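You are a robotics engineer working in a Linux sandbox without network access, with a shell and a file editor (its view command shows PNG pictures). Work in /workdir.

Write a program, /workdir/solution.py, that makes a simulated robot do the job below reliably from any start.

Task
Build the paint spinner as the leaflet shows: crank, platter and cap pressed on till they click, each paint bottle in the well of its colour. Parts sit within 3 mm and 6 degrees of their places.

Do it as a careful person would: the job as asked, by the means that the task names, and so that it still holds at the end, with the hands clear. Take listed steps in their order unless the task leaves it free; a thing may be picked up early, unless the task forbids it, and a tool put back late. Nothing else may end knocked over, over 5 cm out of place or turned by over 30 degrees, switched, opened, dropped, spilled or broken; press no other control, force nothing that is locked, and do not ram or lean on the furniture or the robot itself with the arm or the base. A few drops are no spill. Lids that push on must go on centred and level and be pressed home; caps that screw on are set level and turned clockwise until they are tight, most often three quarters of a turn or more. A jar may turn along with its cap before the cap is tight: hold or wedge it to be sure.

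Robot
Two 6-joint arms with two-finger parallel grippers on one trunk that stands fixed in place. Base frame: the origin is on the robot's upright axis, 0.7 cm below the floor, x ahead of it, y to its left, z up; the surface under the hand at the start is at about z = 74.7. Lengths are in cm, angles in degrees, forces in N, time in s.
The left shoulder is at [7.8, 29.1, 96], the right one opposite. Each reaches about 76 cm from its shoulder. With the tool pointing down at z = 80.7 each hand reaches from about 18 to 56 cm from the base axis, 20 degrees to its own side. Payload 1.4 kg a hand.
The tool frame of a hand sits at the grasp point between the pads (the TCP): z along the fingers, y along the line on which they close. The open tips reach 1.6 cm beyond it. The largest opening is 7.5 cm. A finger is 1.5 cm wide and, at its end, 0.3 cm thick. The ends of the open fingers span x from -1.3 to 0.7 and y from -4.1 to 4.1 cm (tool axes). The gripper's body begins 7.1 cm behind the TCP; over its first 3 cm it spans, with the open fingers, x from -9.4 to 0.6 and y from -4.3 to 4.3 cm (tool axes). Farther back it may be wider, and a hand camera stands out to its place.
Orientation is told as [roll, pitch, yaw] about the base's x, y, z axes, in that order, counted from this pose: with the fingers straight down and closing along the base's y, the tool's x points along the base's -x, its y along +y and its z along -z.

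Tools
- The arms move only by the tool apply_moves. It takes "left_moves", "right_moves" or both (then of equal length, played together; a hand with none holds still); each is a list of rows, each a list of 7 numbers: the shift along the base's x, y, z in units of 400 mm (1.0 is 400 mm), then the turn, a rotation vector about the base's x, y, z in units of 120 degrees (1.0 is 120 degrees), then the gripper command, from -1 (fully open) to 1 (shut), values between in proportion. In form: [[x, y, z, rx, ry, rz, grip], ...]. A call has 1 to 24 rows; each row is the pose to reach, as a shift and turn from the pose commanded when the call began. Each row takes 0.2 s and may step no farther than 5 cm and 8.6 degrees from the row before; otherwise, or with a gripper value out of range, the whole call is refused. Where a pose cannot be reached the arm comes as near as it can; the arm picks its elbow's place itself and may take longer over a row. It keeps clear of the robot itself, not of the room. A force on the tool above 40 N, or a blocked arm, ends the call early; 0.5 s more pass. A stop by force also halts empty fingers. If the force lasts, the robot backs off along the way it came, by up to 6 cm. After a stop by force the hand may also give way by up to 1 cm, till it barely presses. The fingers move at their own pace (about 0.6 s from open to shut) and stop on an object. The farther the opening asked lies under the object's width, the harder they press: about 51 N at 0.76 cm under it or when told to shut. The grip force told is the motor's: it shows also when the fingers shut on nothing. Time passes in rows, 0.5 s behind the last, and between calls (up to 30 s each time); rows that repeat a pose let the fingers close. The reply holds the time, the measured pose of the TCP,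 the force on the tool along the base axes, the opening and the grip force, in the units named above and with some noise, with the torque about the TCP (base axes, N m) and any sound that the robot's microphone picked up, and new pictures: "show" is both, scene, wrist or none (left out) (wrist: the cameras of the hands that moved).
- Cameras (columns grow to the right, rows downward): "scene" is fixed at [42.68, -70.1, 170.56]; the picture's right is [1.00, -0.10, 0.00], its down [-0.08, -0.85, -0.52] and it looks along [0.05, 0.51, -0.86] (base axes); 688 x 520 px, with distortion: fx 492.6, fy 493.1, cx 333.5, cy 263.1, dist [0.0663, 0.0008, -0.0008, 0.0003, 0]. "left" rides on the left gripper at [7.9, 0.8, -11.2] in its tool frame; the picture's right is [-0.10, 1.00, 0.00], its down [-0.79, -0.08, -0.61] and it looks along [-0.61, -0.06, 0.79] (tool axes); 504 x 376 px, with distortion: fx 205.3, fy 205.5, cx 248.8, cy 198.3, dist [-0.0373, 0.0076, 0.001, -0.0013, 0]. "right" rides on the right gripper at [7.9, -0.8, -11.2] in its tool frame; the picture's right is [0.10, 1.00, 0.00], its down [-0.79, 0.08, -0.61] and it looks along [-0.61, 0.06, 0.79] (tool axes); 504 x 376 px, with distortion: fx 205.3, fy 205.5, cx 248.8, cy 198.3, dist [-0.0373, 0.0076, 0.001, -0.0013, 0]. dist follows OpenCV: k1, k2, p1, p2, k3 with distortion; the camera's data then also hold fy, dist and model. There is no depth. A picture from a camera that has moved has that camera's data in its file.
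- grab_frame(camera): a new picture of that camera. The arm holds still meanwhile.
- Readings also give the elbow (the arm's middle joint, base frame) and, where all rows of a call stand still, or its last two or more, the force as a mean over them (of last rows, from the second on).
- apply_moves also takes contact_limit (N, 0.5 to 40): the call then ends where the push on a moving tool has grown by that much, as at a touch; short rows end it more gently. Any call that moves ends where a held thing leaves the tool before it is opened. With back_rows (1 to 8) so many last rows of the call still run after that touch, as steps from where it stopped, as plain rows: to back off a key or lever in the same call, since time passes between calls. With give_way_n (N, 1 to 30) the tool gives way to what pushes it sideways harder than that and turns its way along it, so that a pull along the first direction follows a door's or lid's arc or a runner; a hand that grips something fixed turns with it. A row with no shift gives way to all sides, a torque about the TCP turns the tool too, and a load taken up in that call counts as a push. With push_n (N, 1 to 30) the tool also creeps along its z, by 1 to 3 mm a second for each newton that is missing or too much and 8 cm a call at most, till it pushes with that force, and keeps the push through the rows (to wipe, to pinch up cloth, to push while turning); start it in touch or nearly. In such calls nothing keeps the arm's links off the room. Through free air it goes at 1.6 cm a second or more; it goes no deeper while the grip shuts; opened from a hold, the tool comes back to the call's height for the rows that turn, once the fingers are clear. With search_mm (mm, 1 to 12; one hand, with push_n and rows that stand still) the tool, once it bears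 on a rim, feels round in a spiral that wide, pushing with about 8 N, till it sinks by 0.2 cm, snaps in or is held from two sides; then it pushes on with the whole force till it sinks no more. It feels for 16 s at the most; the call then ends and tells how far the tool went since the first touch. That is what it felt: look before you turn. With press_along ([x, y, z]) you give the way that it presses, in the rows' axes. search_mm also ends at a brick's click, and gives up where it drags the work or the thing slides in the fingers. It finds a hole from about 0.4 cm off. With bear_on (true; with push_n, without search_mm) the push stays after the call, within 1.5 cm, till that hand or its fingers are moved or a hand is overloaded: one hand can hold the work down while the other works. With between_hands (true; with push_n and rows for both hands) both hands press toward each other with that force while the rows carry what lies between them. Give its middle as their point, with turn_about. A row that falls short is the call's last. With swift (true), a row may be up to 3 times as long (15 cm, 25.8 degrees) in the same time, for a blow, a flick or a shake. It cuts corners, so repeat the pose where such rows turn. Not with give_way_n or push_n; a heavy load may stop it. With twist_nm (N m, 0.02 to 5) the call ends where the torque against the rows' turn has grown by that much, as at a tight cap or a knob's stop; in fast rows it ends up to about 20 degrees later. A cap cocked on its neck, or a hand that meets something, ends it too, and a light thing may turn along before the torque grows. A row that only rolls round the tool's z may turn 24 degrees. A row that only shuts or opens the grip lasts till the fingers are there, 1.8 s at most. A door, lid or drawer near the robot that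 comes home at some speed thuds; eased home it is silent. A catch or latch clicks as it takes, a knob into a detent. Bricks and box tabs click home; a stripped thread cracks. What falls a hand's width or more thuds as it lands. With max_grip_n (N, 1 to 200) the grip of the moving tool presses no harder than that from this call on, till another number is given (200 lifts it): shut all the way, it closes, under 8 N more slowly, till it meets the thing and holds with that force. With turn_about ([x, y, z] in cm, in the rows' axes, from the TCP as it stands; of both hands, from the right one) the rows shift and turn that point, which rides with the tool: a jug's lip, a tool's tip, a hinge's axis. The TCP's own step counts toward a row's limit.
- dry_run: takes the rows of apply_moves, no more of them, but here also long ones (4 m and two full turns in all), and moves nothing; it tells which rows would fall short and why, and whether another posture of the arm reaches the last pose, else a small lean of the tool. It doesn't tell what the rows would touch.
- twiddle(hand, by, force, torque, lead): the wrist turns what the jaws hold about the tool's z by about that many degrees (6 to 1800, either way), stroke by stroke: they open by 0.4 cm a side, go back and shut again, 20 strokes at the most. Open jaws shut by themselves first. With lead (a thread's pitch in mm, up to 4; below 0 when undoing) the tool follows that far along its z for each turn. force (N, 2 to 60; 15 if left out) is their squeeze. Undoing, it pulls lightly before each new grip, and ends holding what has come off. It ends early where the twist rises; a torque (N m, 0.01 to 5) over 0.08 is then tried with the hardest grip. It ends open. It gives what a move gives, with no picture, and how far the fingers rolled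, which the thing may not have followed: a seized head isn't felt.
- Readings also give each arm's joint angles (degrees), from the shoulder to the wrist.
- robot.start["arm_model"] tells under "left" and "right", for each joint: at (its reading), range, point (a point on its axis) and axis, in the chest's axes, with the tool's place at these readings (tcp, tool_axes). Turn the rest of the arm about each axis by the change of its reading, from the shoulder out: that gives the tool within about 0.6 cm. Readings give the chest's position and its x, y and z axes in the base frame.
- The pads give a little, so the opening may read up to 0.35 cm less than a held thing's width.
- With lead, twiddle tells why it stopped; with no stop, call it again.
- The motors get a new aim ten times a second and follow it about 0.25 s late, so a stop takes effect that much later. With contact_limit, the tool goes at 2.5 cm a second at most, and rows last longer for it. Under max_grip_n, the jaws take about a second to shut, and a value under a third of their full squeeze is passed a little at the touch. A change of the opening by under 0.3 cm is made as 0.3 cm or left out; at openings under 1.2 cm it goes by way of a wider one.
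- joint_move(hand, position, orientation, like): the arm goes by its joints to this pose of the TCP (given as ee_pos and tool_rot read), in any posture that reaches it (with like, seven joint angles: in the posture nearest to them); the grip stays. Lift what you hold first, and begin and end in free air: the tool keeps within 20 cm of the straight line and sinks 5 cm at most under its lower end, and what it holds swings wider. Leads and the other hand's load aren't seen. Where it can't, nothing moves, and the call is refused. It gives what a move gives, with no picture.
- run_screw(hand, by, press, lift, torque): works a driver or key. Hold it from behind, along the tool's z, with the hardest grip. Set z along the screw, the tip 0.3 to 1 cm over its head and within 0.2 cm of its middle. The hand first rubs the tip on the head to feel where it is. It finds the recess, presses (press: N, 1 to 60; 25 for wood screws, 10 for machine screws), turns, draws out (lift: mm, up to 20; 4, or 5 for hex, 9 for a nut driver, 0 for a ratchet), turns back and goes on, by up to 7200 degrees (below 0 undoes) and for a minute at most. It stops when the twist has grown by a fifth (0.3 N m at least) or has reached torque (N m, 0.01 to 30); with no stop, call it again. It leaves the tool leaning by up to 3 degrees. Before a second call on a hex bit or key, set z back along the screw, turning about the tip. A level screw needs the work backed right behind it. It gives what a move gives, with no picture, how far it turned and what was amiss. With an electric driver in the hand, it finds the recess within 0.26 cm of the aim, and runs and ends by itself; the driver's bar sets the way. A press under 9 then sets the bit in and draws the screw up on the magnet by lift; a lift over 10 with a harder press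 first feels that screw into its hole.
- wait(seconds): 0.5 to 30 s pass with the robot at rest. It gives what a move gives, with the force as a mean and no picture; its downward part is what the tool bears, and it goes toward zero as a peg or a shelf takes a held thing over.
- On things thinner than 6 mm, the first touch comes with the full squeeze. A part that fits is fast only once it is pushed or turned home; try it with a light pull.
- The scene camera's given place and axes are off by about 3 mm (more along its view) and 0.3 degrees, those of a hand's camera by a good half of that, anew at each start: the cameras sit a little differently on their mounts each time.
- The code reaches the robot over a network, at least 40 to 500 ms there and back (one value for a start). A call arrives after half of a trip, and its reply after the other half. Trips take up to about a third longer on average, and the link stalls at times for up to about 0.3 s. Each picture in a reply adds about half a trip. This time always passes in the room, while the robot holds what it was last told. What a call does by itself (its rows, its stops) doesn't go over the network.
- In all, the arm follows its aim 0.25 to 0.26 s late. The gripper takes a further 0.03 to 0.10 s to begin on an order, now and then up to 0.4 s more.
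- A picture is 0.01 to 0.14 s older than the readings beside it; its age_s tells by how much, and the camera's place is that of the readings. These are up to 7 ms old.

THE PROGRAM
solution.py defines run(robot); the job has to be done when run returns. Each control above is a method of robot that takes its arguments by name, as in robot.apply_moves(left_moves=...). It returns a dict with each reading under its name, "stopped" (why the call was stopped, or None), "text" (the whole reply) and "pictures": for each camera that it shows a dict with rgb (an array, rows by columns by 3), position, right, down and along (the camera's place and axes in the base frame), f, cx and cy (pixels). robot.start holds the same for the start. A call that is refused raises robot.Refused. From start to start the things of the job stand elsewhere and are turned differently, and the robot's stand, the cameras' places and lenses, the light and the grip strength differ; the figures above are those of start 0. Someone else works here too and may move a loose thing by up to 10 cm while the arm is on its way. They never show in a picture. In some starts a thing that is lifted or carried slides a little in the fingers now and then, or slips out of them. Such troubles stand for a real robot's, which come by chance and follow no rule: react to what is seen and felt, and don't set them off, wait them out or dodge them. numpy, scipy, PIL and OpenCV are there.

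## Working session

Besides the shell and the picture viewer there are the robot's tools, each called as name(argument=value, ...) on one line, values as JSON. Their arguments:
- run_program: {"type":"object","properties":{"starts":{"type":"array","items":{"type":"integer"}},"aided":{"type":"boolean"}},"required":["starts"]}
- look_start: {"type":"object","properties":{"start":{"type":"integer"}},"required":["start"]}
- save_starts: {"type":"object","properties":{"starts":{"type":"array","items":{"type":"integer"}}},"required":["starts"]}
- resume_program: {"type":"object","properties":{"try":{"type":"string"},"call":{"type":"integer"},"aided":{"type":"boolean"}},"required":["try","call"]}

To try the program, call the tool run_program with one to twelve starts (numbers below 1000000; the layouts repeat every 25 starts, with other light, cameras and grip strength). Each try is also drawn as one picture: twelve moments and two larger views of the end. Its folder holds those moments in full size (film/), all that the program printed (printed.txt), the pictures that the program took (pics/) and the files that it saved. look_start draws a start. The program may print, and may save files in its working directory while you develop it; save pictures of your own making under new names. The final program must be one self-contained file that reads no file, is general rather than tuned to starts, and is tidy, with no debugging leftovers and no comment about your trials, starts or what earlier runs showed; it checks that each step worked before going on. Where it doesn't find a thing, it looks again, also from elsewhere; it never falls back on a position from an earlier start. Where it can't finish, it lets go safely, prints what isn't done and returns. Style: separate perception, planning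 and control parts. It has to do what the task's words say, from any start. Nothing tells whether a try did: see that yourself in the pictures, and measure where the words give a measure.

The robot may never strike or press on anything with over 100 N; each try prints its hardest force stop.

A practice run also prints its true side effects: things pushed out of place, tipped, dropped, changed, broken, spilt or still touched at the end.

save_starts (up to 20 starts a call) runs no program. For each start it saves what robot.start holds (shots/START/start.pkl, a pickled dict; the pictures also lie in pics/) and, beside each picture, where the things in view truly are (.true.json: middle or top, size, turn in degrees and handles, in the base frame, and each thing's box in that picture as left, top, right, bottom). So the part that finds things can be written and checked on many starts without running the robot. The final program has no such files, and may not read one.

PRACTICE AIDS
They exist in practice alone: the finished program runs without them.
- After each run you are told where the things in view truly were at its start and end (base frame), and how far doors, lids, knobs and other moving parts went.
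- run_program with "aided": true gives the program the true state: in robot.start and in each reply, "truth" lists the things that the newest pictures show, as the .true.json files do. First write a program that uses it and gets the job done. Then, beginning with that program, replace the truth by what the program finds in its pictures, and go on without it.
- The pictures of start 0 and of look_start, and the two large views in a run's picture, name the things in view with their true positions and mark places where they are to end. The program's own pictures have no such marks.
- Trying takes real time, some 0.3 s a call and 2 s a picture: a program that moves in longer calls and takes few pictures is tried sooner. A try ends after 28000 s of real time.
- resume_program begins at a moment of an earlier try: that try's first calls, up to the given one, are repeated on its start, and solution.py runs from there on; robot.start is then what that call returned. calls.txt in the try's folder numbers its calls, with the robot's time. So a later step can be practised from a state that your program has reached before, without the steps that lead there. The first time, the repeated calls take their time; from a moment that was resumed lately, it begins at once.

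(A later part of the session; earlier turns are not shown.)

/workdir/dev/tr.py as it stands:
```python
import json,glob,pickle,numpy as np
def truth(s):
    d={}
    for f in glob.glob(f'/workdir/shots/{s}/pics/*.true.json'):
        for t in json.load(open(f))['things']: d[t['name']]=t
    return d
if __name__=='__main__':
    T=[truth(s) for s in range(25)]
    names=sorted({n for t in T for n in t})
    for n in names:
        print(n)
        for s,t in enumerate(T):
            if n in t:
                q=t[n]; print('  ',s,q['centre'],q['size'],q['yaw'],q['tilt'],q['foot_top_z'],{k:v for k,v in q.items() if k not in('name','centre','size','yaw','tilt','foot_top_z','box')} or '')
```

View /workdir/view/sheet0.png

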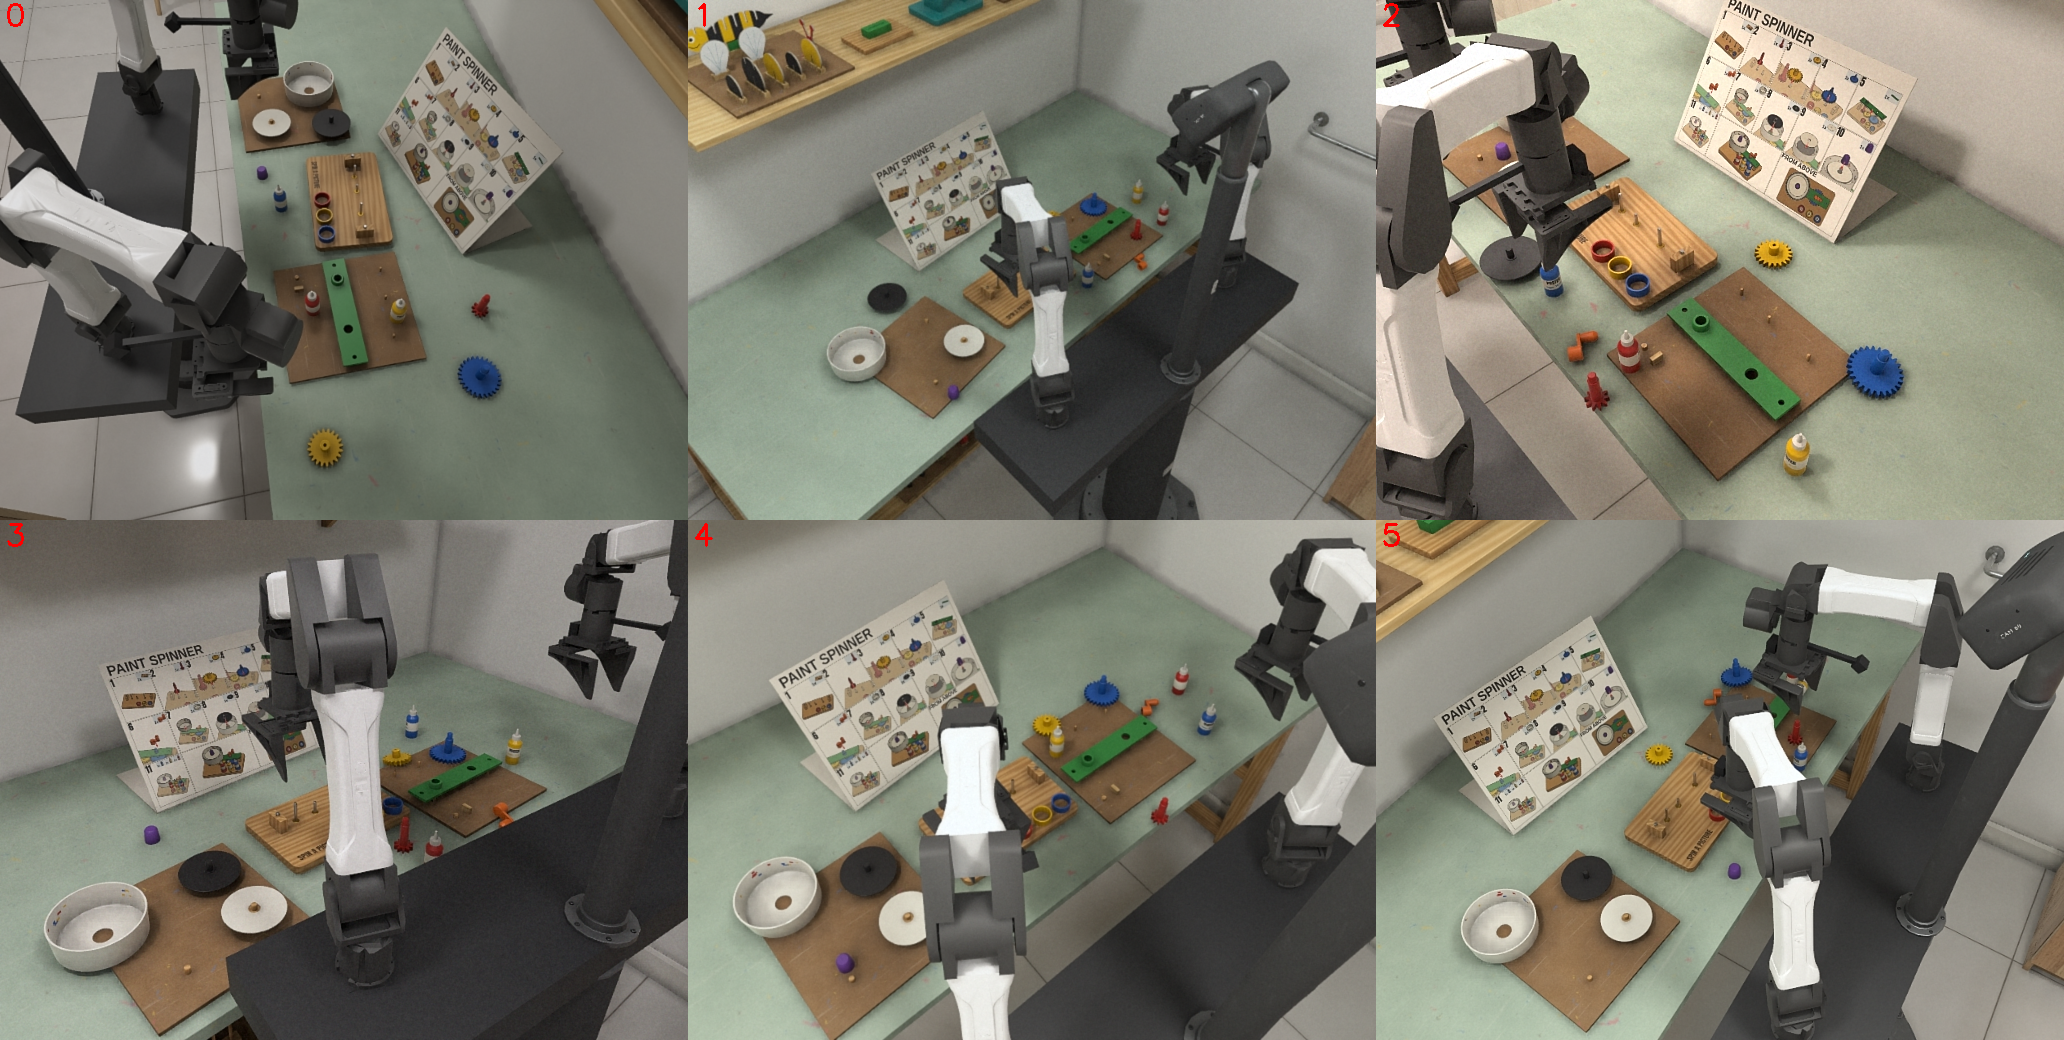

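View /workdir/view/sheet6.png

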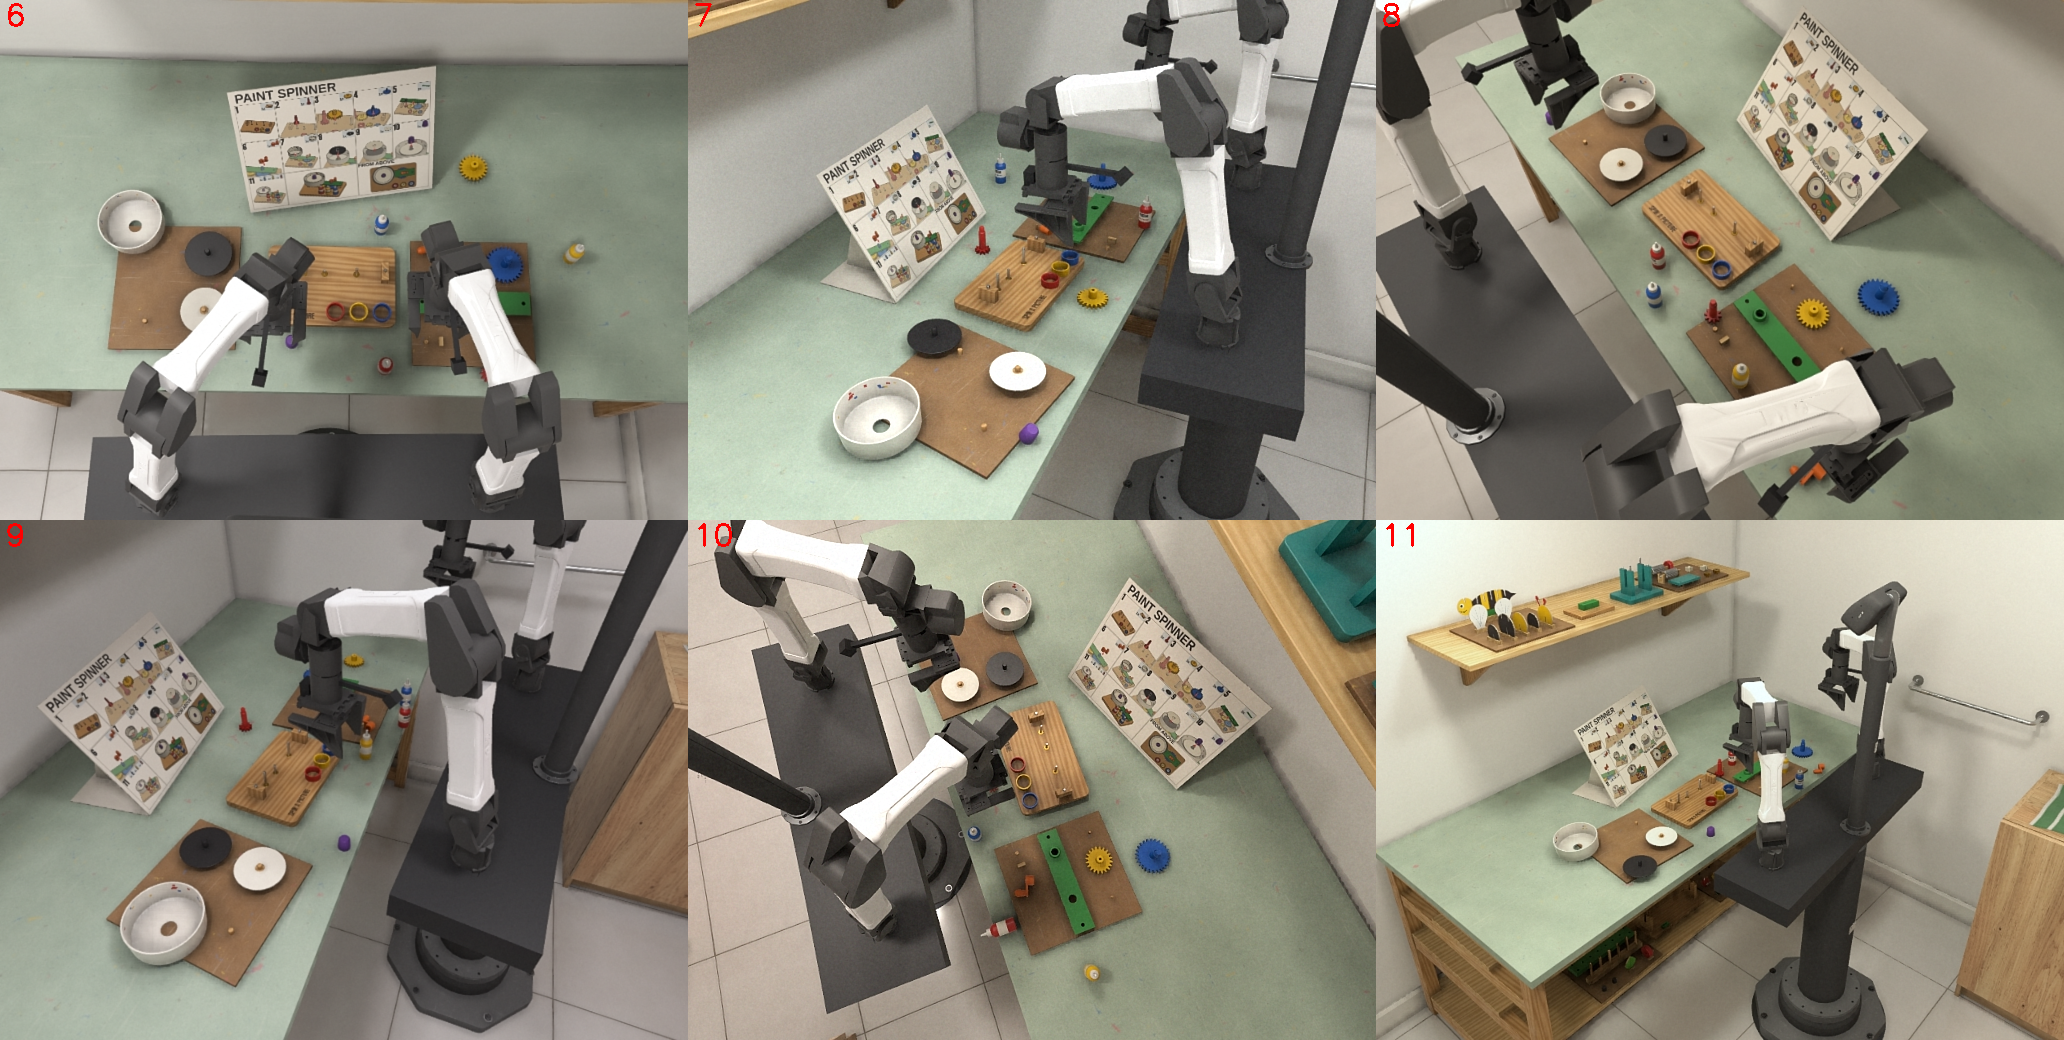

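View /workdir/view/sheet12.png

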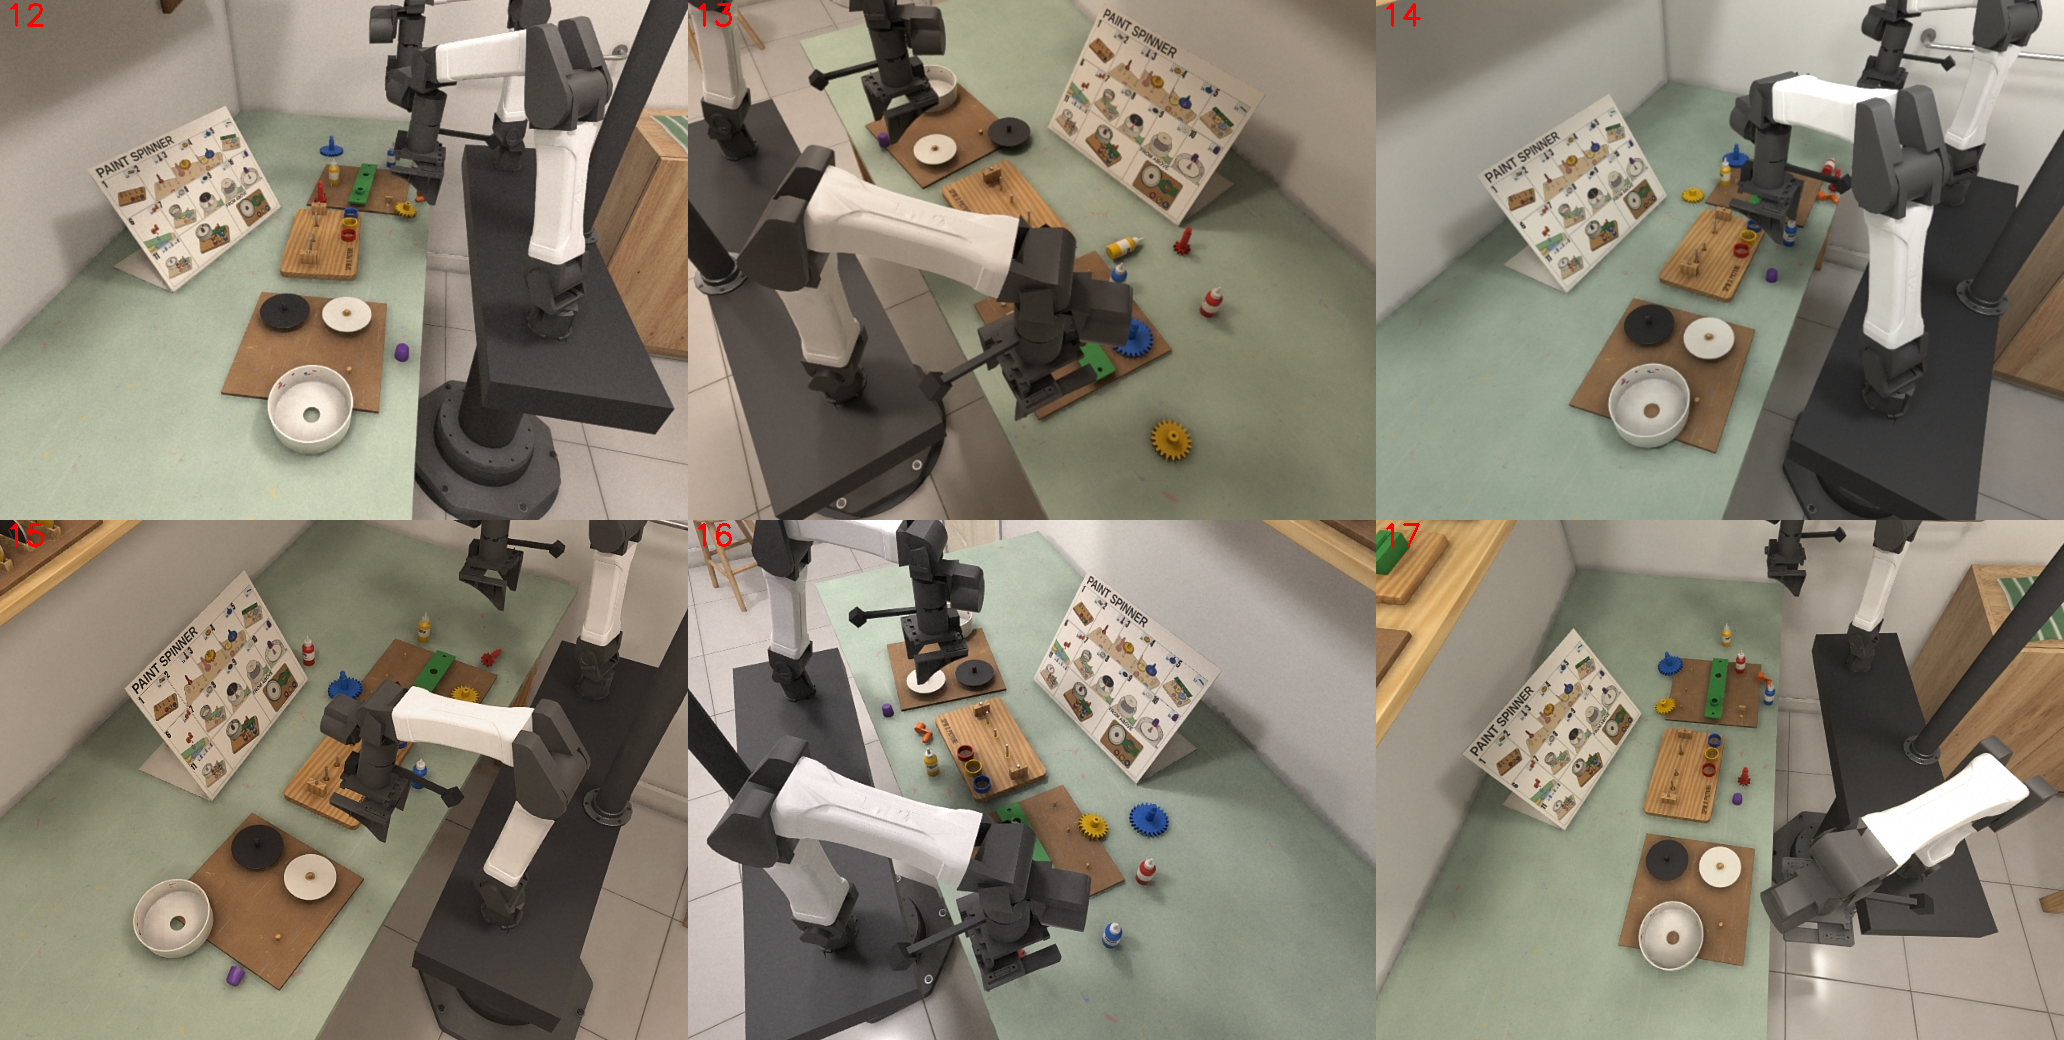

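View /workdir/view/sheet18.png

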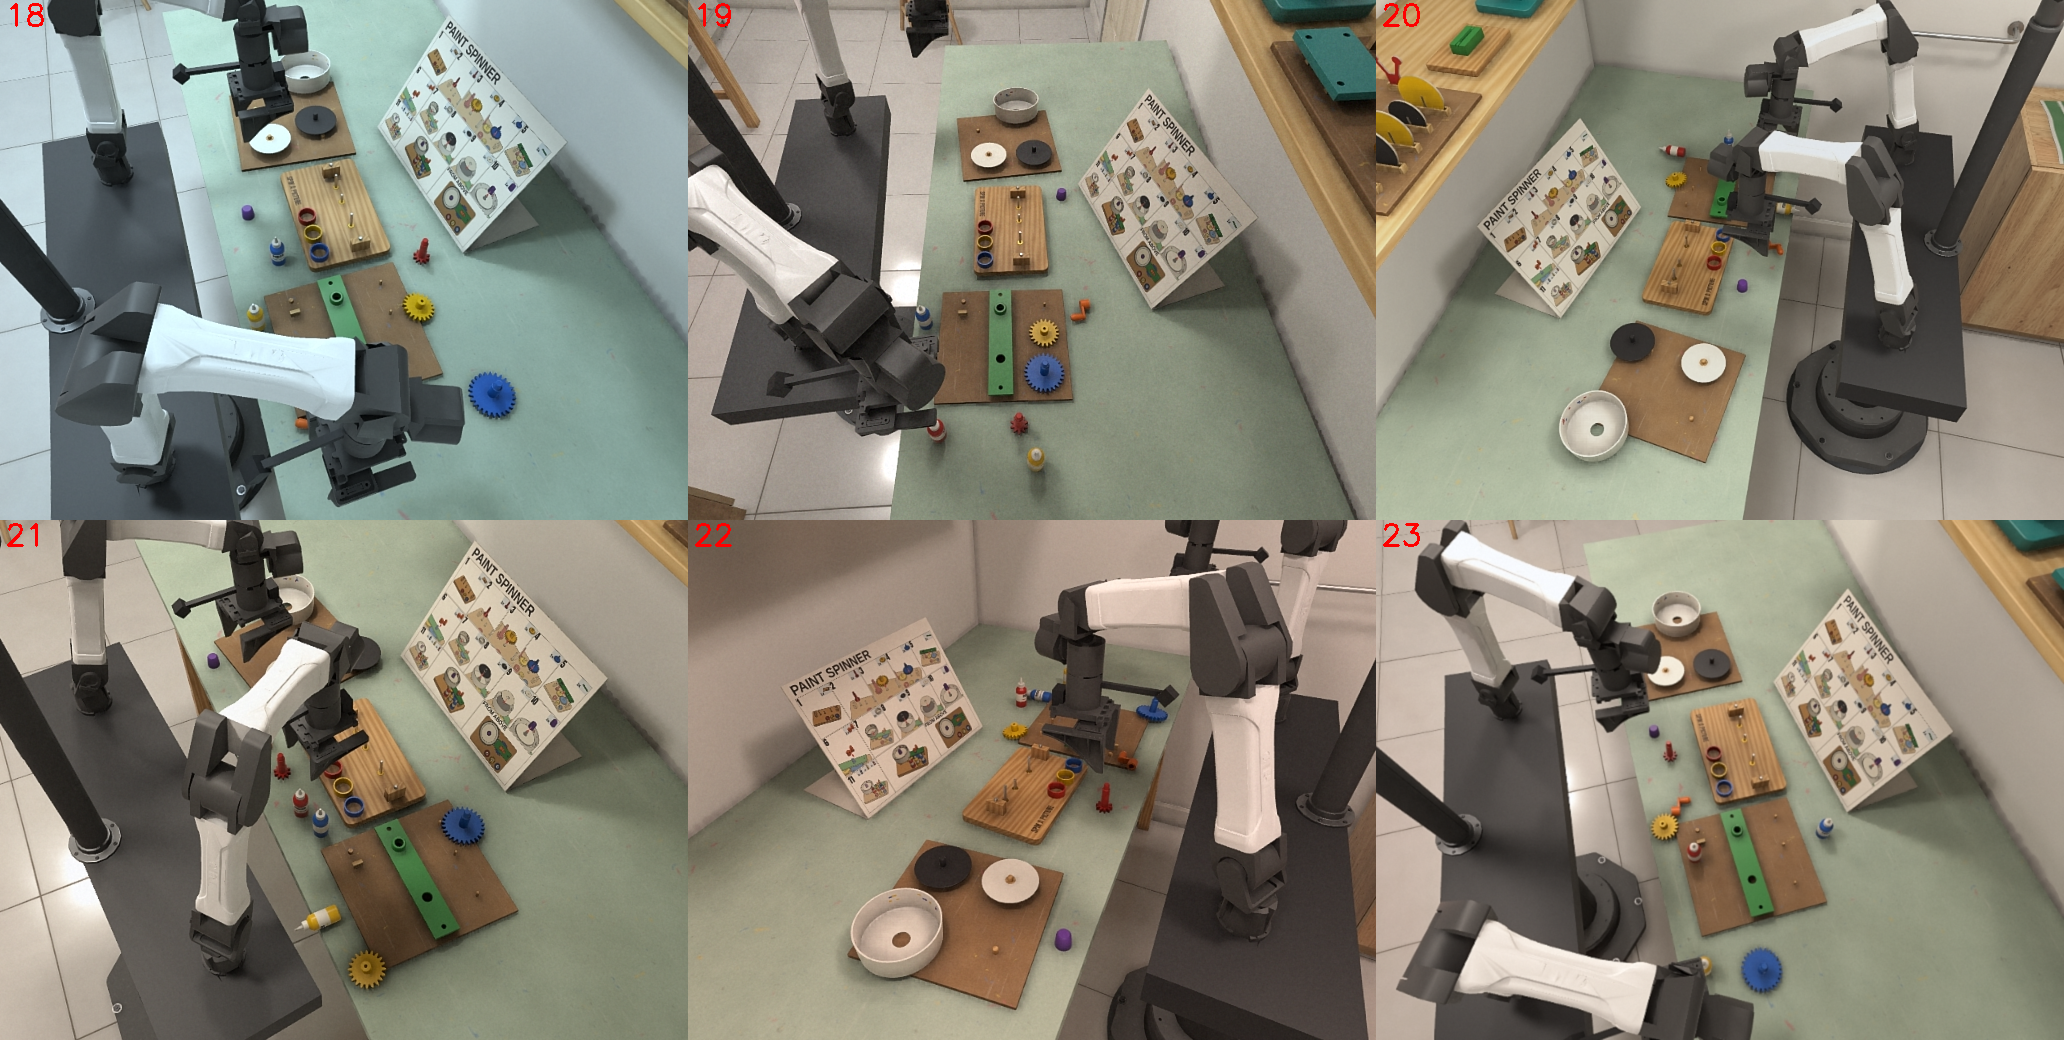

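```bash
cd /workdir; python3 - <<'E'
import sys; sys.path.insert(0,'dev')
from tr import *
T=[truth(s) for s in range(25)]
names=['red gear','yellow gear','blue gear','gear bridge','splash guard','round card','black platter','purple cap','red paint bottle','yellow paint bottle','blue paint bottle']
print(names)
for s,t in enumerate(T):
    z0=t['spinner base']['foot_top_z'][0]
    print(s,' | '.join(('%3.0f %3.0f %.1f'%(t[n]['centre'][0],t[n]['centre'][1],t[n]['foot_top_z'][0]-z0)+('T%d'%t[n]['tilt'] if t[n]['tilt'] else '')) if n in t else '   ----    ' for n in names))
for n in names:
    print(n,{tuple(t[n]['size']) for t in T if n in t})
print([t['gear bridge']['yaw'] for t in T])
for s in range(25):
    st=pickle.load(open(f'shots/{s}/start.pkl','rb'));p=st['pictures']
    print(s,p['scene']['position'],p['scene']['f'],p['left']['f'],p['right']['f'],p['left']['rgb'].shape,st['left_ee_pos'],st['right_ee_pos'])
E
```

```text
['red gear', 'yellow gear', 'blue gear', 'gear bridge', 'splash guard', 'round card', 'black platter', 'purple cap', 'red paint bottle', 'yellow paint bottle', 'blue paint bottle']
0  78 -26 0.0 |  43 -52 0.0 |  74 -41 0.0 |  49 -25 2.0 |  46  45 0.8 |  35  31 3.0 |  51  30 0.8 |  32  16 0.0 |  42 -24 0.8 |  60 -27 0.8 |  36   5 0.0
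1  38 -36 0.8 |  60 -23 0.8 |  56 -37 0.8 |  46 -29 2.0 |  54  49 0.8 |  40  27 3.0 |  67  32 0.0 |  31  38 0.8 |  37 -47 0.0 |  49 -50 0.0 |  35 -12 0.0
2  30 -23 0.0 |  69 -21 0.0 |  62 -48 -0.2T7 |  48 -32 2.0 |  61  43 0.8 |  48  24 3.0 |  35   8 0.0 |  50  34 0.8 |  37 -22 0.8 |  43 -49 0.0 |  37  -1 0.0
3  32   2 0.0 |  56 -16 -0.3T14 |  52 -28 0.8 |  42 -21 2.0 |  39  54 0.8 |  30  33 3.0 |  43  35 0.8 |  59  39 0.0 |  24   2 0.0 |  42 -39 0.0 |  65 -28 0.0
4  30 -30 0.0 |  63 -28 0.8 |  63 -45 0.8 |  49 -34 2.0 |  60  37 0.8 |  42  22 3.0 |  55  22 0.8 |  43  34 0.8 |  52 -60 0.0 |  56 -25 0.8 |  40 -55 0.0
5  37 -36 0.8 |  63 -15 0.0 |  61 -48 -0.3T9 |  45 -34 2.0 |  63  39 0.8 |  44  25 3.0 |  56  21 0.8 |  32   4 0.0 |  47 -53 0.0 |  44 -52 -0.3T90 |  33 -29 0.8
6  29 -34 -0.2T15 |  77 -35 0.0 |  53 -40 0.8 |  44 -32 2.0 |  63  42 0.8 |  43  26 3.0 |  56  26 0.8 |  36   7 0.0 |  31 -13 0.0 |  55 -54 0.0 |  62 -13 0.0
7  60   1 0.0 |  32  12 0.0 |  43 -42 0.0 |  40 -18 2.0 |  56  58 -0.1T6 |  38  41 3.0 |  56  36 0.8 |  32  53 -0.3T24 |  27 -21 0.8 |  50 -22 0.8 |  69 -34 0.0
8  39  -5 0.8 |  56 -16 0.8 |  69 -22 0.0 |  46 -18 2.0 |  58  56 0.8 |  45  39 3.0 |  58  39 0.8 |  40  64 0.0 |  38  12 0.0 |  35 -18 0.8 |  32   5 0.0
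9  71   3 0.0 |  58 -40 0.0 |  64 -27 0.8 |  52 -15 2.0 |  51  60 0.8 |  42  43 3.0 |  55  43 0.8 |  30  29 0.0 |  33 -16 0.0 |  37   0 0.0 |  36 -26 0.0
10  37  -6 0.0 |  56 -33 0.8 |  69 -36 0.0 |  46 -34 2.0 |  58  42 -0.4T6 |  38  23 3.0 |  51  24 0.8 |  39  32 0.8 |  28 -40 -0.3T90 |  45 -55 0.0 |  30 -17 0.0
11  57 -13 0.8 |  59 -31 0.8 |  42 -47 0.0 |  47 -25 2.0 |  66  49 -0.1T6 |  47  31 3.0 |  43  45 0.8 |  37  17 0.0 |  58 -22 0.8 |  39 -30 0.8 |  30 -25 0.0
12  56 -23 0.8 |  31 -22 -0.2T14 |  59 -58 0.0 |  45 -34 2.0 |  44  46 -0.3T5 |  41  24 3.0 |  54  24 0.8 |  29  30 0.0 |  29 -48 0.0 |  54 -34 0.8 |  38 -51 0.0
13  76 -31 0.0 |  48 -61 0.0 |  54 -42 0.8 |  45 -34 2.0 |  53  41 0.8 |  44  20 3.0 |  62  18 0.8 |  35  31 0.8 |  70 -45 0.0 |  66 -25 -0.2T90 |  58 -32 0.8
14  34 -37 0.0 |  68 -15 0.0 |  65 -36 0.8 |  50 -28 2.0 |  41  46 0.8 |  39  28 3.0 |  52  30 0.8 |  35   4 0.0 |  38 -47 -0.3T90 |  62 -24 0.8 |  36  -9 0.0
15  31 -43 -1.8T101 |  32 -26 0.8 |  59 -16 0.0T8 |  42 -25 2.0 |  59  54 -0.2T7 |  41  35 3.0 |  54  33 0.8 |  44  58 -0.6T95 |  71 -21 0.0 |  49 -42 0.0 |  32   2 0.0
16  33 -41 0.0 |  58 -21 -0.2T13 |  70 -24 0.0 |  43 -23 2.0 |  47  55 -0.2T6 |  35  33 3.0 |  48  32 0.8 |  23  28 0.0 |  62 -36 0.0 |  30   6 0.0 |  50 -44 0.0
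17  39   2 0.0 |  63 -24 -0.1T13 |  62 -41 -0.2T8 |  47 -30 2.0 |  57  44 0.8 |  46  28 3.0 |  59  26 0.8 |  41   8 0.0 |  39 -39 0.8 |  43 -52 0.0 |  31 -26 0.0
18  63  -1 0.0 |  58 -12 -0.2T11 |  63 -33 0.0 |  42 -14 2.0 |  55  62 -0.2T5 |  40  40 3.0 |  53  44 0.8 |  30  21 0.0 |  33 -32 0.0 |  26  -6 0.0 |  34   7 0.0
19  44 -48 0.0 |  51 -30 0.8 |  50 -39 0.8 |  42 -31 2.0 |  54  47 -0.4T7 |  44  26 3.0 |  57  27 0.8 |  62  11 0.0 |  28 -48 0.0 |  46 -55 0.0 |  26 -24 0.0
20  46 -15 0.8 |  68 -20 -0.2T12 |  42 -34 -0.2T9 |  53 -19 2.0 |  64  59 -0.2T6 |  46  40 3.0 |  63  38 0.8 |  41  15 0.0 |  73 -33 -0.2T90 |  35 -15 -0.3T90 |  56 -38 0.0
21  33   3 0.0 |  26 -41 -0.1T9 |  58 -26 0.8 |  43 -31 2.0 |  57  45 0.8 |  46  24 3.0 |  63  23 0.8 |  34  38 0.0 |  32  -7 0.0 |  23 -29 -0.6T90 |  33 -13 0.0
22  33   1 0.0 |  63 -18 0.0T8 |  32 -42 -0.2T10 |  46 -28 2.0 |  54  46 0.8 |  42  29 3.0 |  55  30 0.8 |  30  36 0.0 |  67 -33 0.0 |  59 -49 0.0 |  64 -38 -0.5T90
23  41  16 0.0 |  36  -4 0.0T9 |  50 -38 0.0 |  52 -16 2.0 |  52  60 0.8 |  45  40 3.0 |  58  41 0.8 |  39  23 0.0 |  41 -12 0.8 |  38 -35 0.0 |  72 -13 0.0
24  28 -33 0.0 |  74 -36 0.0 |  62 -46 0.0 |  43 -35 2.0 |  59  42 0.8 |  42  25 3.0 |  58  20 0.8 |  35   4 0.0 |  30 -13 0.0 |  31 -41 0.8 |  46 -55 0.0
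red gear {(3.6, 3.4, 6.6)}
yellow gear {(6.5, 6.5, 2.7)}
blue gear {(8.4, 8.3, 5.8)}
gear bridge {(24.4, 5.0, 1.8)}
splash guard {(13.9, 13.9, 4.6)}
round card {(10.0, 10.0, 0.2)}
black platter {(10.4, 10.4, 3.6)}
purple cap {(2.8, 2.8, 2.7)}
red paint bottle {(3.0, 3.0, 8.4)}
yellow paint bottle {(3.0, 3.0, 8.4)}
blue paint bottle {(3.0, 3.0, 8.4)}
[-84.0, -88.0, -93.0, -84.0, -90.0, -91.0, -91.0, -96.0, -92.0, -84.0, -89.0, -94.0, -92.0, -93.0, -84.0, -93.0, -85.0, -96.0, -90.0, -95.0, -88.0, -96.0, -90.0, -88.0, -93.0]
0 [ 42.68 -70.1  170.56] 492.6 205.3 205.3 (376, 504, 3) [29.37, 15.72, 103.06] [27.15, -44.61, 101.86]
1 [-51.14  91.8  213.14] 696.3 205.3 205.3 (376, 504, 3) [30.48, 13.96, 96.72] [27.2, -44.56, 96.63]
2 [  6.43 -71.32 158.74] 664.2 205.3 205.3 (376, 504, 3) [30.56, 13.27, 100.46] [31.28, -11.6, 97.19]
3 [-31.35  59.61 141.1 ] 582.1 205.3 205.3 (376, 504, 3) [34.0, 20.29, 96.73] [27.67, -43.61, 96.59]
4 [ -4.5   34.45 172.96] 588.4 205.3 205.3 (376, 504, 3) [32.25, 9.11, 96.19] [22.85, -49.77, 99.61]
5 [ -2.66  70.86 198.42] 688.1 205.3 205.3 (376, 504, 3) [27.26, 3.1, 96.46] [31.66, -23.5, 102.62]
6 [  6.4   -1.86 220.93] 696.3 205.3 205.3 (376, 504, 3) [32.12, 9.12, 95.63] [33.38, -21.05, 95.61]
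7 [  7.28 127.98 161.33] 696.3 205.3 205.3 (376, 504, 3) [33.52, 20.91, 96.96] [28.14, -43.06, 96.77]
8 [ 10.73 -41.35 172.25] 527.7 205.3 205.3 (376, 504, 3) [32.03, 37.51, 101.65] [30.54, -37.91, 96.37]
9 [  6.28  88.11 155.17] 484.4 205.3 205.3 (376, 504, 3) [33.31, 21.37, 96.98] [28.56, -42.27, 100.26]
10 [ 34.21 -40.42 185.96] 453.3 205.3 205.3 (376, 504, 3) [29.86, 14.85, 102.33] [30.79, -12.83, 95.94]
11 [-73.21 162.87 210.73] 696.3 205.3 205.3 (376, 504, 3) [26.0, 8.04, 101.1] [25.0, -46.97, 100.68]
12 [ 31.38  91.3  143.74] 461.6 205.3 205.3 (376, 504, 3) [26.83, 5.02, 96.01] [30.25, -25.36, 102.75]
13 [ 11.75 -73.94 164.83] 546.2 205.3 205.3 (376, 504, 3) [31.66, 10.53, 95.6] [24.33, -48.74, 98.27]
14 [ 11.4   76.49 152.36] 459.8 205.3 205.3 (376, 504, 3) [31.54, 10.82, 97.25] [25.63, -46.81, 97.15]
15 [  4.83  93.52 193.86] 696.3 205.3 205.3 (376, 504, 3) [27.68, 28.18, 97.24] [29.94, -39.18, 97.06]
16 [ 24.71 -66.75 165.97] 487.0 205.3 205.3 (376, 504, 3) [31.29, 11.77, 100.06] [26.44, -45.57, 97.18]
17 [ 48.2   60.03 172.62] 407.4 205.3 205.3 (376, 504, 3) [27.68, 44.02, 102.18] [24.31, -48.3, 99.45]
18 [ 25.23 -56.86 169.1 ] 539.7 205.3 205.3 (376, 504, 3) [32.79, 25.85, 96.21] [29.28, -40.64, 96.13]
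19 [ 41.76 -73.32 165.65] 454.1 205.3 205.3 (376, 504, 3) [27.32, 44.13, 99.8] [24.48, -47.91, 98.73]
20 [ 28.65 105.91 192.23] 586.6 205.3 205.3 (376, 504, 3) [35.95, 16.64, 95.68] [35.14, -17.92, 95.7]
21 [  1.76 -72.06 194.19] 696.3 205.3 205.3 (376, 504, 3) [33.98, 20.32, 96.67] [31.52, -11.23, 98.72]
22 [ 15.56  84.11 145.67] 512.9 205.3 205.3 (376, 504, 3) [31.32, 11.69, 96.13] [25.54, -47.01, 101.94]
23 [ 36.09 -47.22 178.29] 473.6 205.3 205.3 (376, 504, 3) [29.88, 14.56, 99.44] [27.65, -43.59, 96.45]
24 [-50.71 115.62 187.38] 696.3 205.3 205.3 (376, 504, 3) [27.14, 3.97, 96.83] [30.3, -25.3, 100.93]
```

```bash
cd /workdir; python3 - <<'E'
import pickle,cv2,numpy as np
im=pickle.load(open('shots/2/start.pkl','rb'))['pictures']['scene']['rgb'][:,:,::-1]
src=np.float32([[356,-8],[541,76],[459,241],[298,140]])
H=cv2.getPerspectiveTransform(src,np.float32([[0,0],[1400,0],[1400,1000],[0,1000]]))
cv2.imwrite('view/leaf.png',cv2.warpPerspective(im,H,(1400,1000),flags=cv2.INTER_CUBIC))
# leaflet corners in start 0
p=pickle.load(open('shots/0/start.pkl','rb'))['pictures']['scene']
for u,v in [(378,133),(464,254),(530,243)]:
    d=p['along']+p['right']*(u-p['cx'])/p['f']+p['down']*(v-p['cy'])/p['f']
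    print(p['position']+d*(74.7-p['position'][2])/d[2])
for u,v in [(445,28),(561,150)]:
  for z in (90,95,100):
    d=p['along']+p['right']*(u-p['cx'])/p['f']+p['down']*(v-p['cy'])/p['f']
    print(p['position']+d*(z-p['position'][2])/d[2])
E
```

```text
[64.17985428 27.08448691 74.7       ]
[ 78.33203112 -13.06720297  74.7       ]
[ 94.33667256 -11.57813526  74.7       ]
[84.2031467  48.55768595 90.        ]
[81.62599013 41.19313245 95.        ]
[ 79.04883356  33.82857895 100.        ]
[100.36294134   2.48122229  90.        ]
[96.78281837 -2.02357055 95.        ]
[ 93.2026954  -6.5283634 100.       ]
```

View /workdir/view/leaf.png

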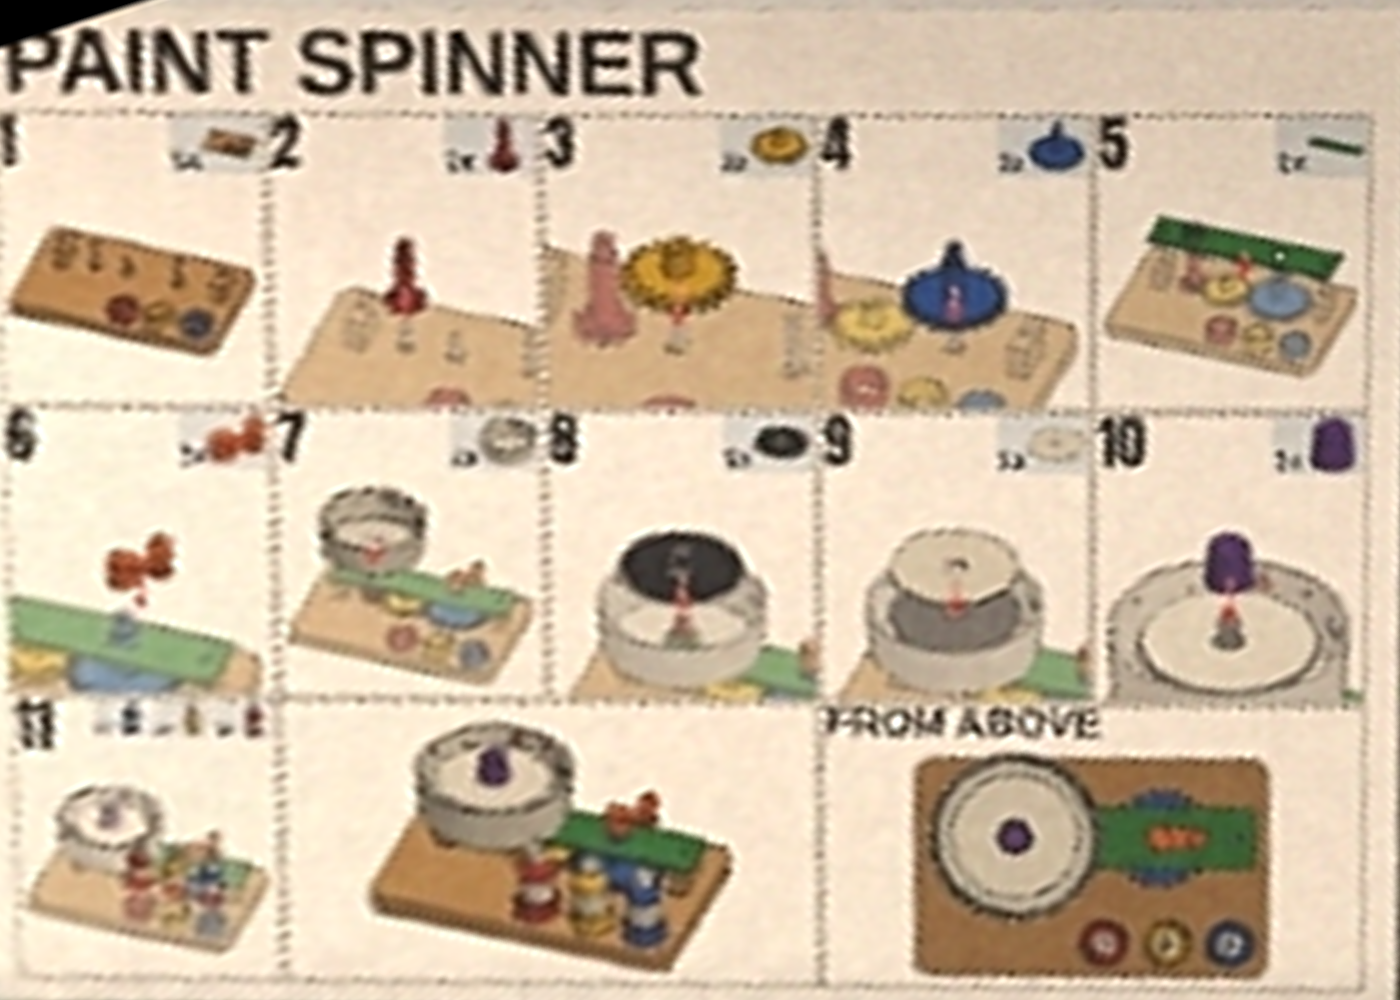

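```bash
cd /workdir; python3 - <<'E'
import pickle,cv2,numpy as np
from scipy.spatial.transform import Rotation as Ro
np.set_printoptions(precision=3,suppress=True,linewidth=200)
acc=[]
for s in range(25):
    st=pickle.load(open(f'shots/{s}/start.pkl','rb'))
    out=[]
    for h in('left','right'):
        m=st['arm_model'][h]
        P=np.array(m['point']);A=np.array(m['axis']);tcp=np.array(m['tcp']);ax=np.array(m['tool_axes'])
        q0=[0,0,0,90,90,90,0]
        for i in range(7):
            if i==2: continue
            R=Ro.from_rotvec(A[i]/np.linalg.norm(A[i])*np.radians(q0[i]-m['at'][i])).as_matrix()
            P[i+1:]=(P[i+1:]-P[i])@R.T+P[i];A[i+1:]=A[i+1:]@R.T;tcp=R@(tcp-P[i])+P[i];ax=ax@R.T
        if s<1: print(h,P,A,tcp,ax,sep='\n')
        acc.append(np.r_[P[3:,[0,2]].ravel(),tcp[0],abs(tcp[1]),tcp[2]])
        g=cv2.cvtColor(st['pictures'][h]['rgb'],cv2.COLOR_RGB2GRAY).astype(np.float32)
        g1=cv2.GaussianBlur(g,(0,0),0.5);g2=cv2.GaussianBlur(g,(0,0),2)
        e=lambda g:np.percentile(np.hypot(cv2.Sobel(g,-1,1,0),cv2.Sobel(g,-1,0,1)),99.5)
        p=st['pictures'][h]
        Rt=Ro.from_euler('xyz',st[h+'_tool_rot'],degrees=True).as_matrix()@np.diag([-1,1,-1])
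        out.append((round(float(e(g1)/e(g2)),2),int(g.mean()),Rt.T@(p['position']-st[h+'_ee_pos']),Rt.T@p['along'],p['cx'],p['dist'][0]))
    print(s,*out[0],*out[1])
print(np.mean(acc,0),np.std(acc,0))
E
```

```text
left
[[ 6.    30.    -4.09 ]
 [ 7.999 29.997  0.   ]
 [ 7.999 29.997  0.   ]
 [ 8.001 30.    26.399]
 [32.495 29.995 32.405]
 [36.447 29.998 25.004]
 [32.503 29.996 21.474]]
[[ 0.  0. -1.]
 [ 0.  1.  0.]
 [ 0.  0.  0.]
 [ 0.  1. -0.]
 [ 0.  1. -0.]
 [ 1. -0.  0.]
 [-0.  0.  1.]]
[28.098 30.001  8.369]
[[-1.  0. -0.]
 [ 0.  1. -0.]
 [ 0. -0. -1.]]
right
[[  6.    -30.     -4.09 ]
 [  7.997 -29.996  -0.   ]
 [  7.997 -29.996  -0.   ]
 [  8.001 -29.995  26.397]
 [ 32.503 -30.     32.404]
 [ 36.453 -29.997  24.995]
 [ 32.502 -30.     21.474]]
[[ 0.  0.  1.]
 [-0.  1.  0.]
 [ 0.  0.  0.]
 [-0.  1. -0.]
 [-0.  1. -0.]
 [-1. -0.  0.]
 [-0.  0. -1.]]
[ 28.101 -29.994   8.374]
[[-1.  0.  0.]
 [ 0.  1.  0.]
 [-0.  0. -1.]]
0 1.64 121 [  7.834   0.67  -11.313] [-0.61  -0.058  0.79 ] 248.8 -0.0373 2.24 124 [  7.927  -0.885 -11.103] [-0.61   0.059  0.791] 248.8 -0.0373
1 1.93 120 [  7.833   0.692 -11.345] [-0.609 -0.062  0.791] 248.8 -0.0373 2.24 104 [  7.955  -0.936 -11.09 ] [-0.61   0.058  0.791] 248.8 -0.0373
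2 2.04 117 [  7.804   0.71  -11.325] [-0.608 -0.06   0.792] 248.8 -0.0373 1.86 123 [  7.934  -0.895 -11.098] [-0.609  0.058  0.791] 248.8 -0.0373
3 1.99 113 [  7.825   0.688 -11.313] [-0.609 -0.06   0.791] 248.8 -0.0373 1.69 109 [  7.945  -0.915 -11.072] [-0.609  0.058  0.791] 248.8 -0.0373
4 2.06 115 [  7.815   0.679 -11.335] [-0.609 -0.057  0.791] 248.8 -0.0373 1.96 108 [  7.964  -0.93  -11.078] [-0.608  0.062  0.791] 248.8 -0.0373
5 1.93 116 [  7.823   0.652 -11.335] [-0.61  -0.06   0.791] 248.8 -0.0373 1.89 127 [  7.933  -0.914 -11.105] [-0.609  0.06   0.791] 248.8 -0.0373
6 1.96 123 [  7.803   0.684 -11.29 ] [-0.61 -0.06  0.79] 248.8 -0.0373 1.73 106 [  7.945  -0.925 -11.096] [-0.61   0.059  0.79 ] 248.8 -0.0373
7 2.14 107 [  7.775   0.71  -11.313] [-0.608 -0.06   0.792] 248.8 -0.0373 2.03 120 [  7.975  -0.912 -11.101] [-0.609  0.059  0.791] 248.8 -0.0373
8 2.16 114 [  7.823   0.629 -11.304] [-0.609 -0.059  0.791] 248.8 -0.0373 2.32 101 [  7.944  -0.918 -11.111] [-0.609  0.06   0.791] 248.8 -0.0373
9 2.13 122 [  7.805   0.709 -11.325] [-0.609 -0.06   0.791] 248.8 -0.0373 2.26 104 [  7.955  -0.908 -11.103] [-0.609  0.06   0.791] 248.8 -0.0373
10 2.11 105 [  7.813   0.689 -11.296] [-0.609 -0.06   0.791] 248.8 -0.0373 1.75 105 [  7.935  -0.91  -11.095] [-0.608  0.058  0.792] 248.8 -0.0373
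11 1.99 104 [  7.833   0.66  -11.278] [-0.61  -0.061  0.791] 248.8 -0.0373 1.91 115 [  7.965  -0.927 -11.096] [-0.61   0.059  0.79 ] 248.8 -0.0373
12 2.11 114 [  7.793   0.688 -11.335] [-0.61 -0.06  0.79] 248.8 -0.0373 1.66 132 [  7.934  -0.904 -11.119] [-0.609  0.06   0.791] 248.8 -0.0373
13 1.96 116 [  7.834   0.68  -11.345] [-0.609 -0.057  0.791] 248.8 -0.0373 1.99 112 [  7.957  -0.935 -11.098] [-0.608  0.062  0.791] 248.8 -0.0373
14 2.09 123 [  7.814   0.67  -11.321] [-0.609 -0.061  0.791] 248.8 -0.0373 2.16 107 [  7.946  -0.889 -11.123] [-0.608  0.058  0.792] 248.8 -0.0373
15 1.75 126 [  7.823   0.688 -11.299] [-0.609 -0.061  0.791] 248.8 -0.0373 1.73 109 [  7.945  -0.906 -11.11 ] [-0.608  0.058  0.792] 248.8 -0.0373
16 1.94 126 [  7.845   0.71  -11.316] [-0.609 -0.06   0.791] 248.8 -0.0373 1.94 125 [  7.922  -0.942 -11.102] [-0.608  0.06   0.791] 248.8 -0.0373
17 2.09 115 [  7.817   0.69  -11.324] [-0.61  -0.058  0.791] 248.8 -0.0373 2.21 115 [  7.915  -0.898 -11.109] [-0.61   0.061  0.79 ] 248.8 -0.0373
18 1.91 129 [  7.844   0.7   -11.314] [-0.609 -0.06   0.791] 248.8 -0.0373 2.11 134 [  7.934  -0.896 -11.107] [-0.609  0.06   0.791] 248.8 -0.0373
19 1.78 112 [  7.817   0.676 -11.308] [-0.61  -0.059  0.79 ] 248.8 -0.0373 1.77 100 [  7.953  -0.915 -11.087] [-0.61  0.06  0.79] 248.8 -0.0373
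20 1.79 120 [  7.813   0.682 -11.324] [-0.609 -0.059  0.791] 248.8 -0.0373 2.14 141 [  7.936  -0.901 -11.1  ] [-0.609  0.059  0.791] 248.8 -0.0373
21 2.18 133 [  7.794   0.688 -11.309] [-0.61  -0.059  0.79 ] 248.8 -0.0373 1.77 113 [  7.936  -0.908 -11.096] [-0.609  0.058  0.791] 248.8 -0.0373
22 2.18 126 [  7.803   0.693 -11.321] [-0.611 -0.061  0.789] 248.8 -0.0373 2.07 108 [  7.956  -0.909 -11.084] [-0.61   0.059  0.79 ] 248.8 -0.0373
23 1.72 126 [  7.823   0.69  -11.322] [-0.61  -0.059  0.79 ] 248.8 -0.0373 2.28 80 [  7.955  -0.905 -11.092] [-0.61   0.061  0.791] 248.8 -0.0373
24 1.88 103 [  7.824   0.659 -11.321] [-0.61  -0.058  0.791] 248.8 -0.0373 1.98 111 [  7.945  -0.905 -11.094] [-0.609  0.059  0.791] 248.8 -0.0373
[ 7.999 26.4   32.5   32.4   36.45  25.001 32.5   21.47  28.1   30.001  8.37 ] [0.003 0.003 0.003 0.004 0.003 0.004 0.003 0.004 0.004 0.004 0.004]
```

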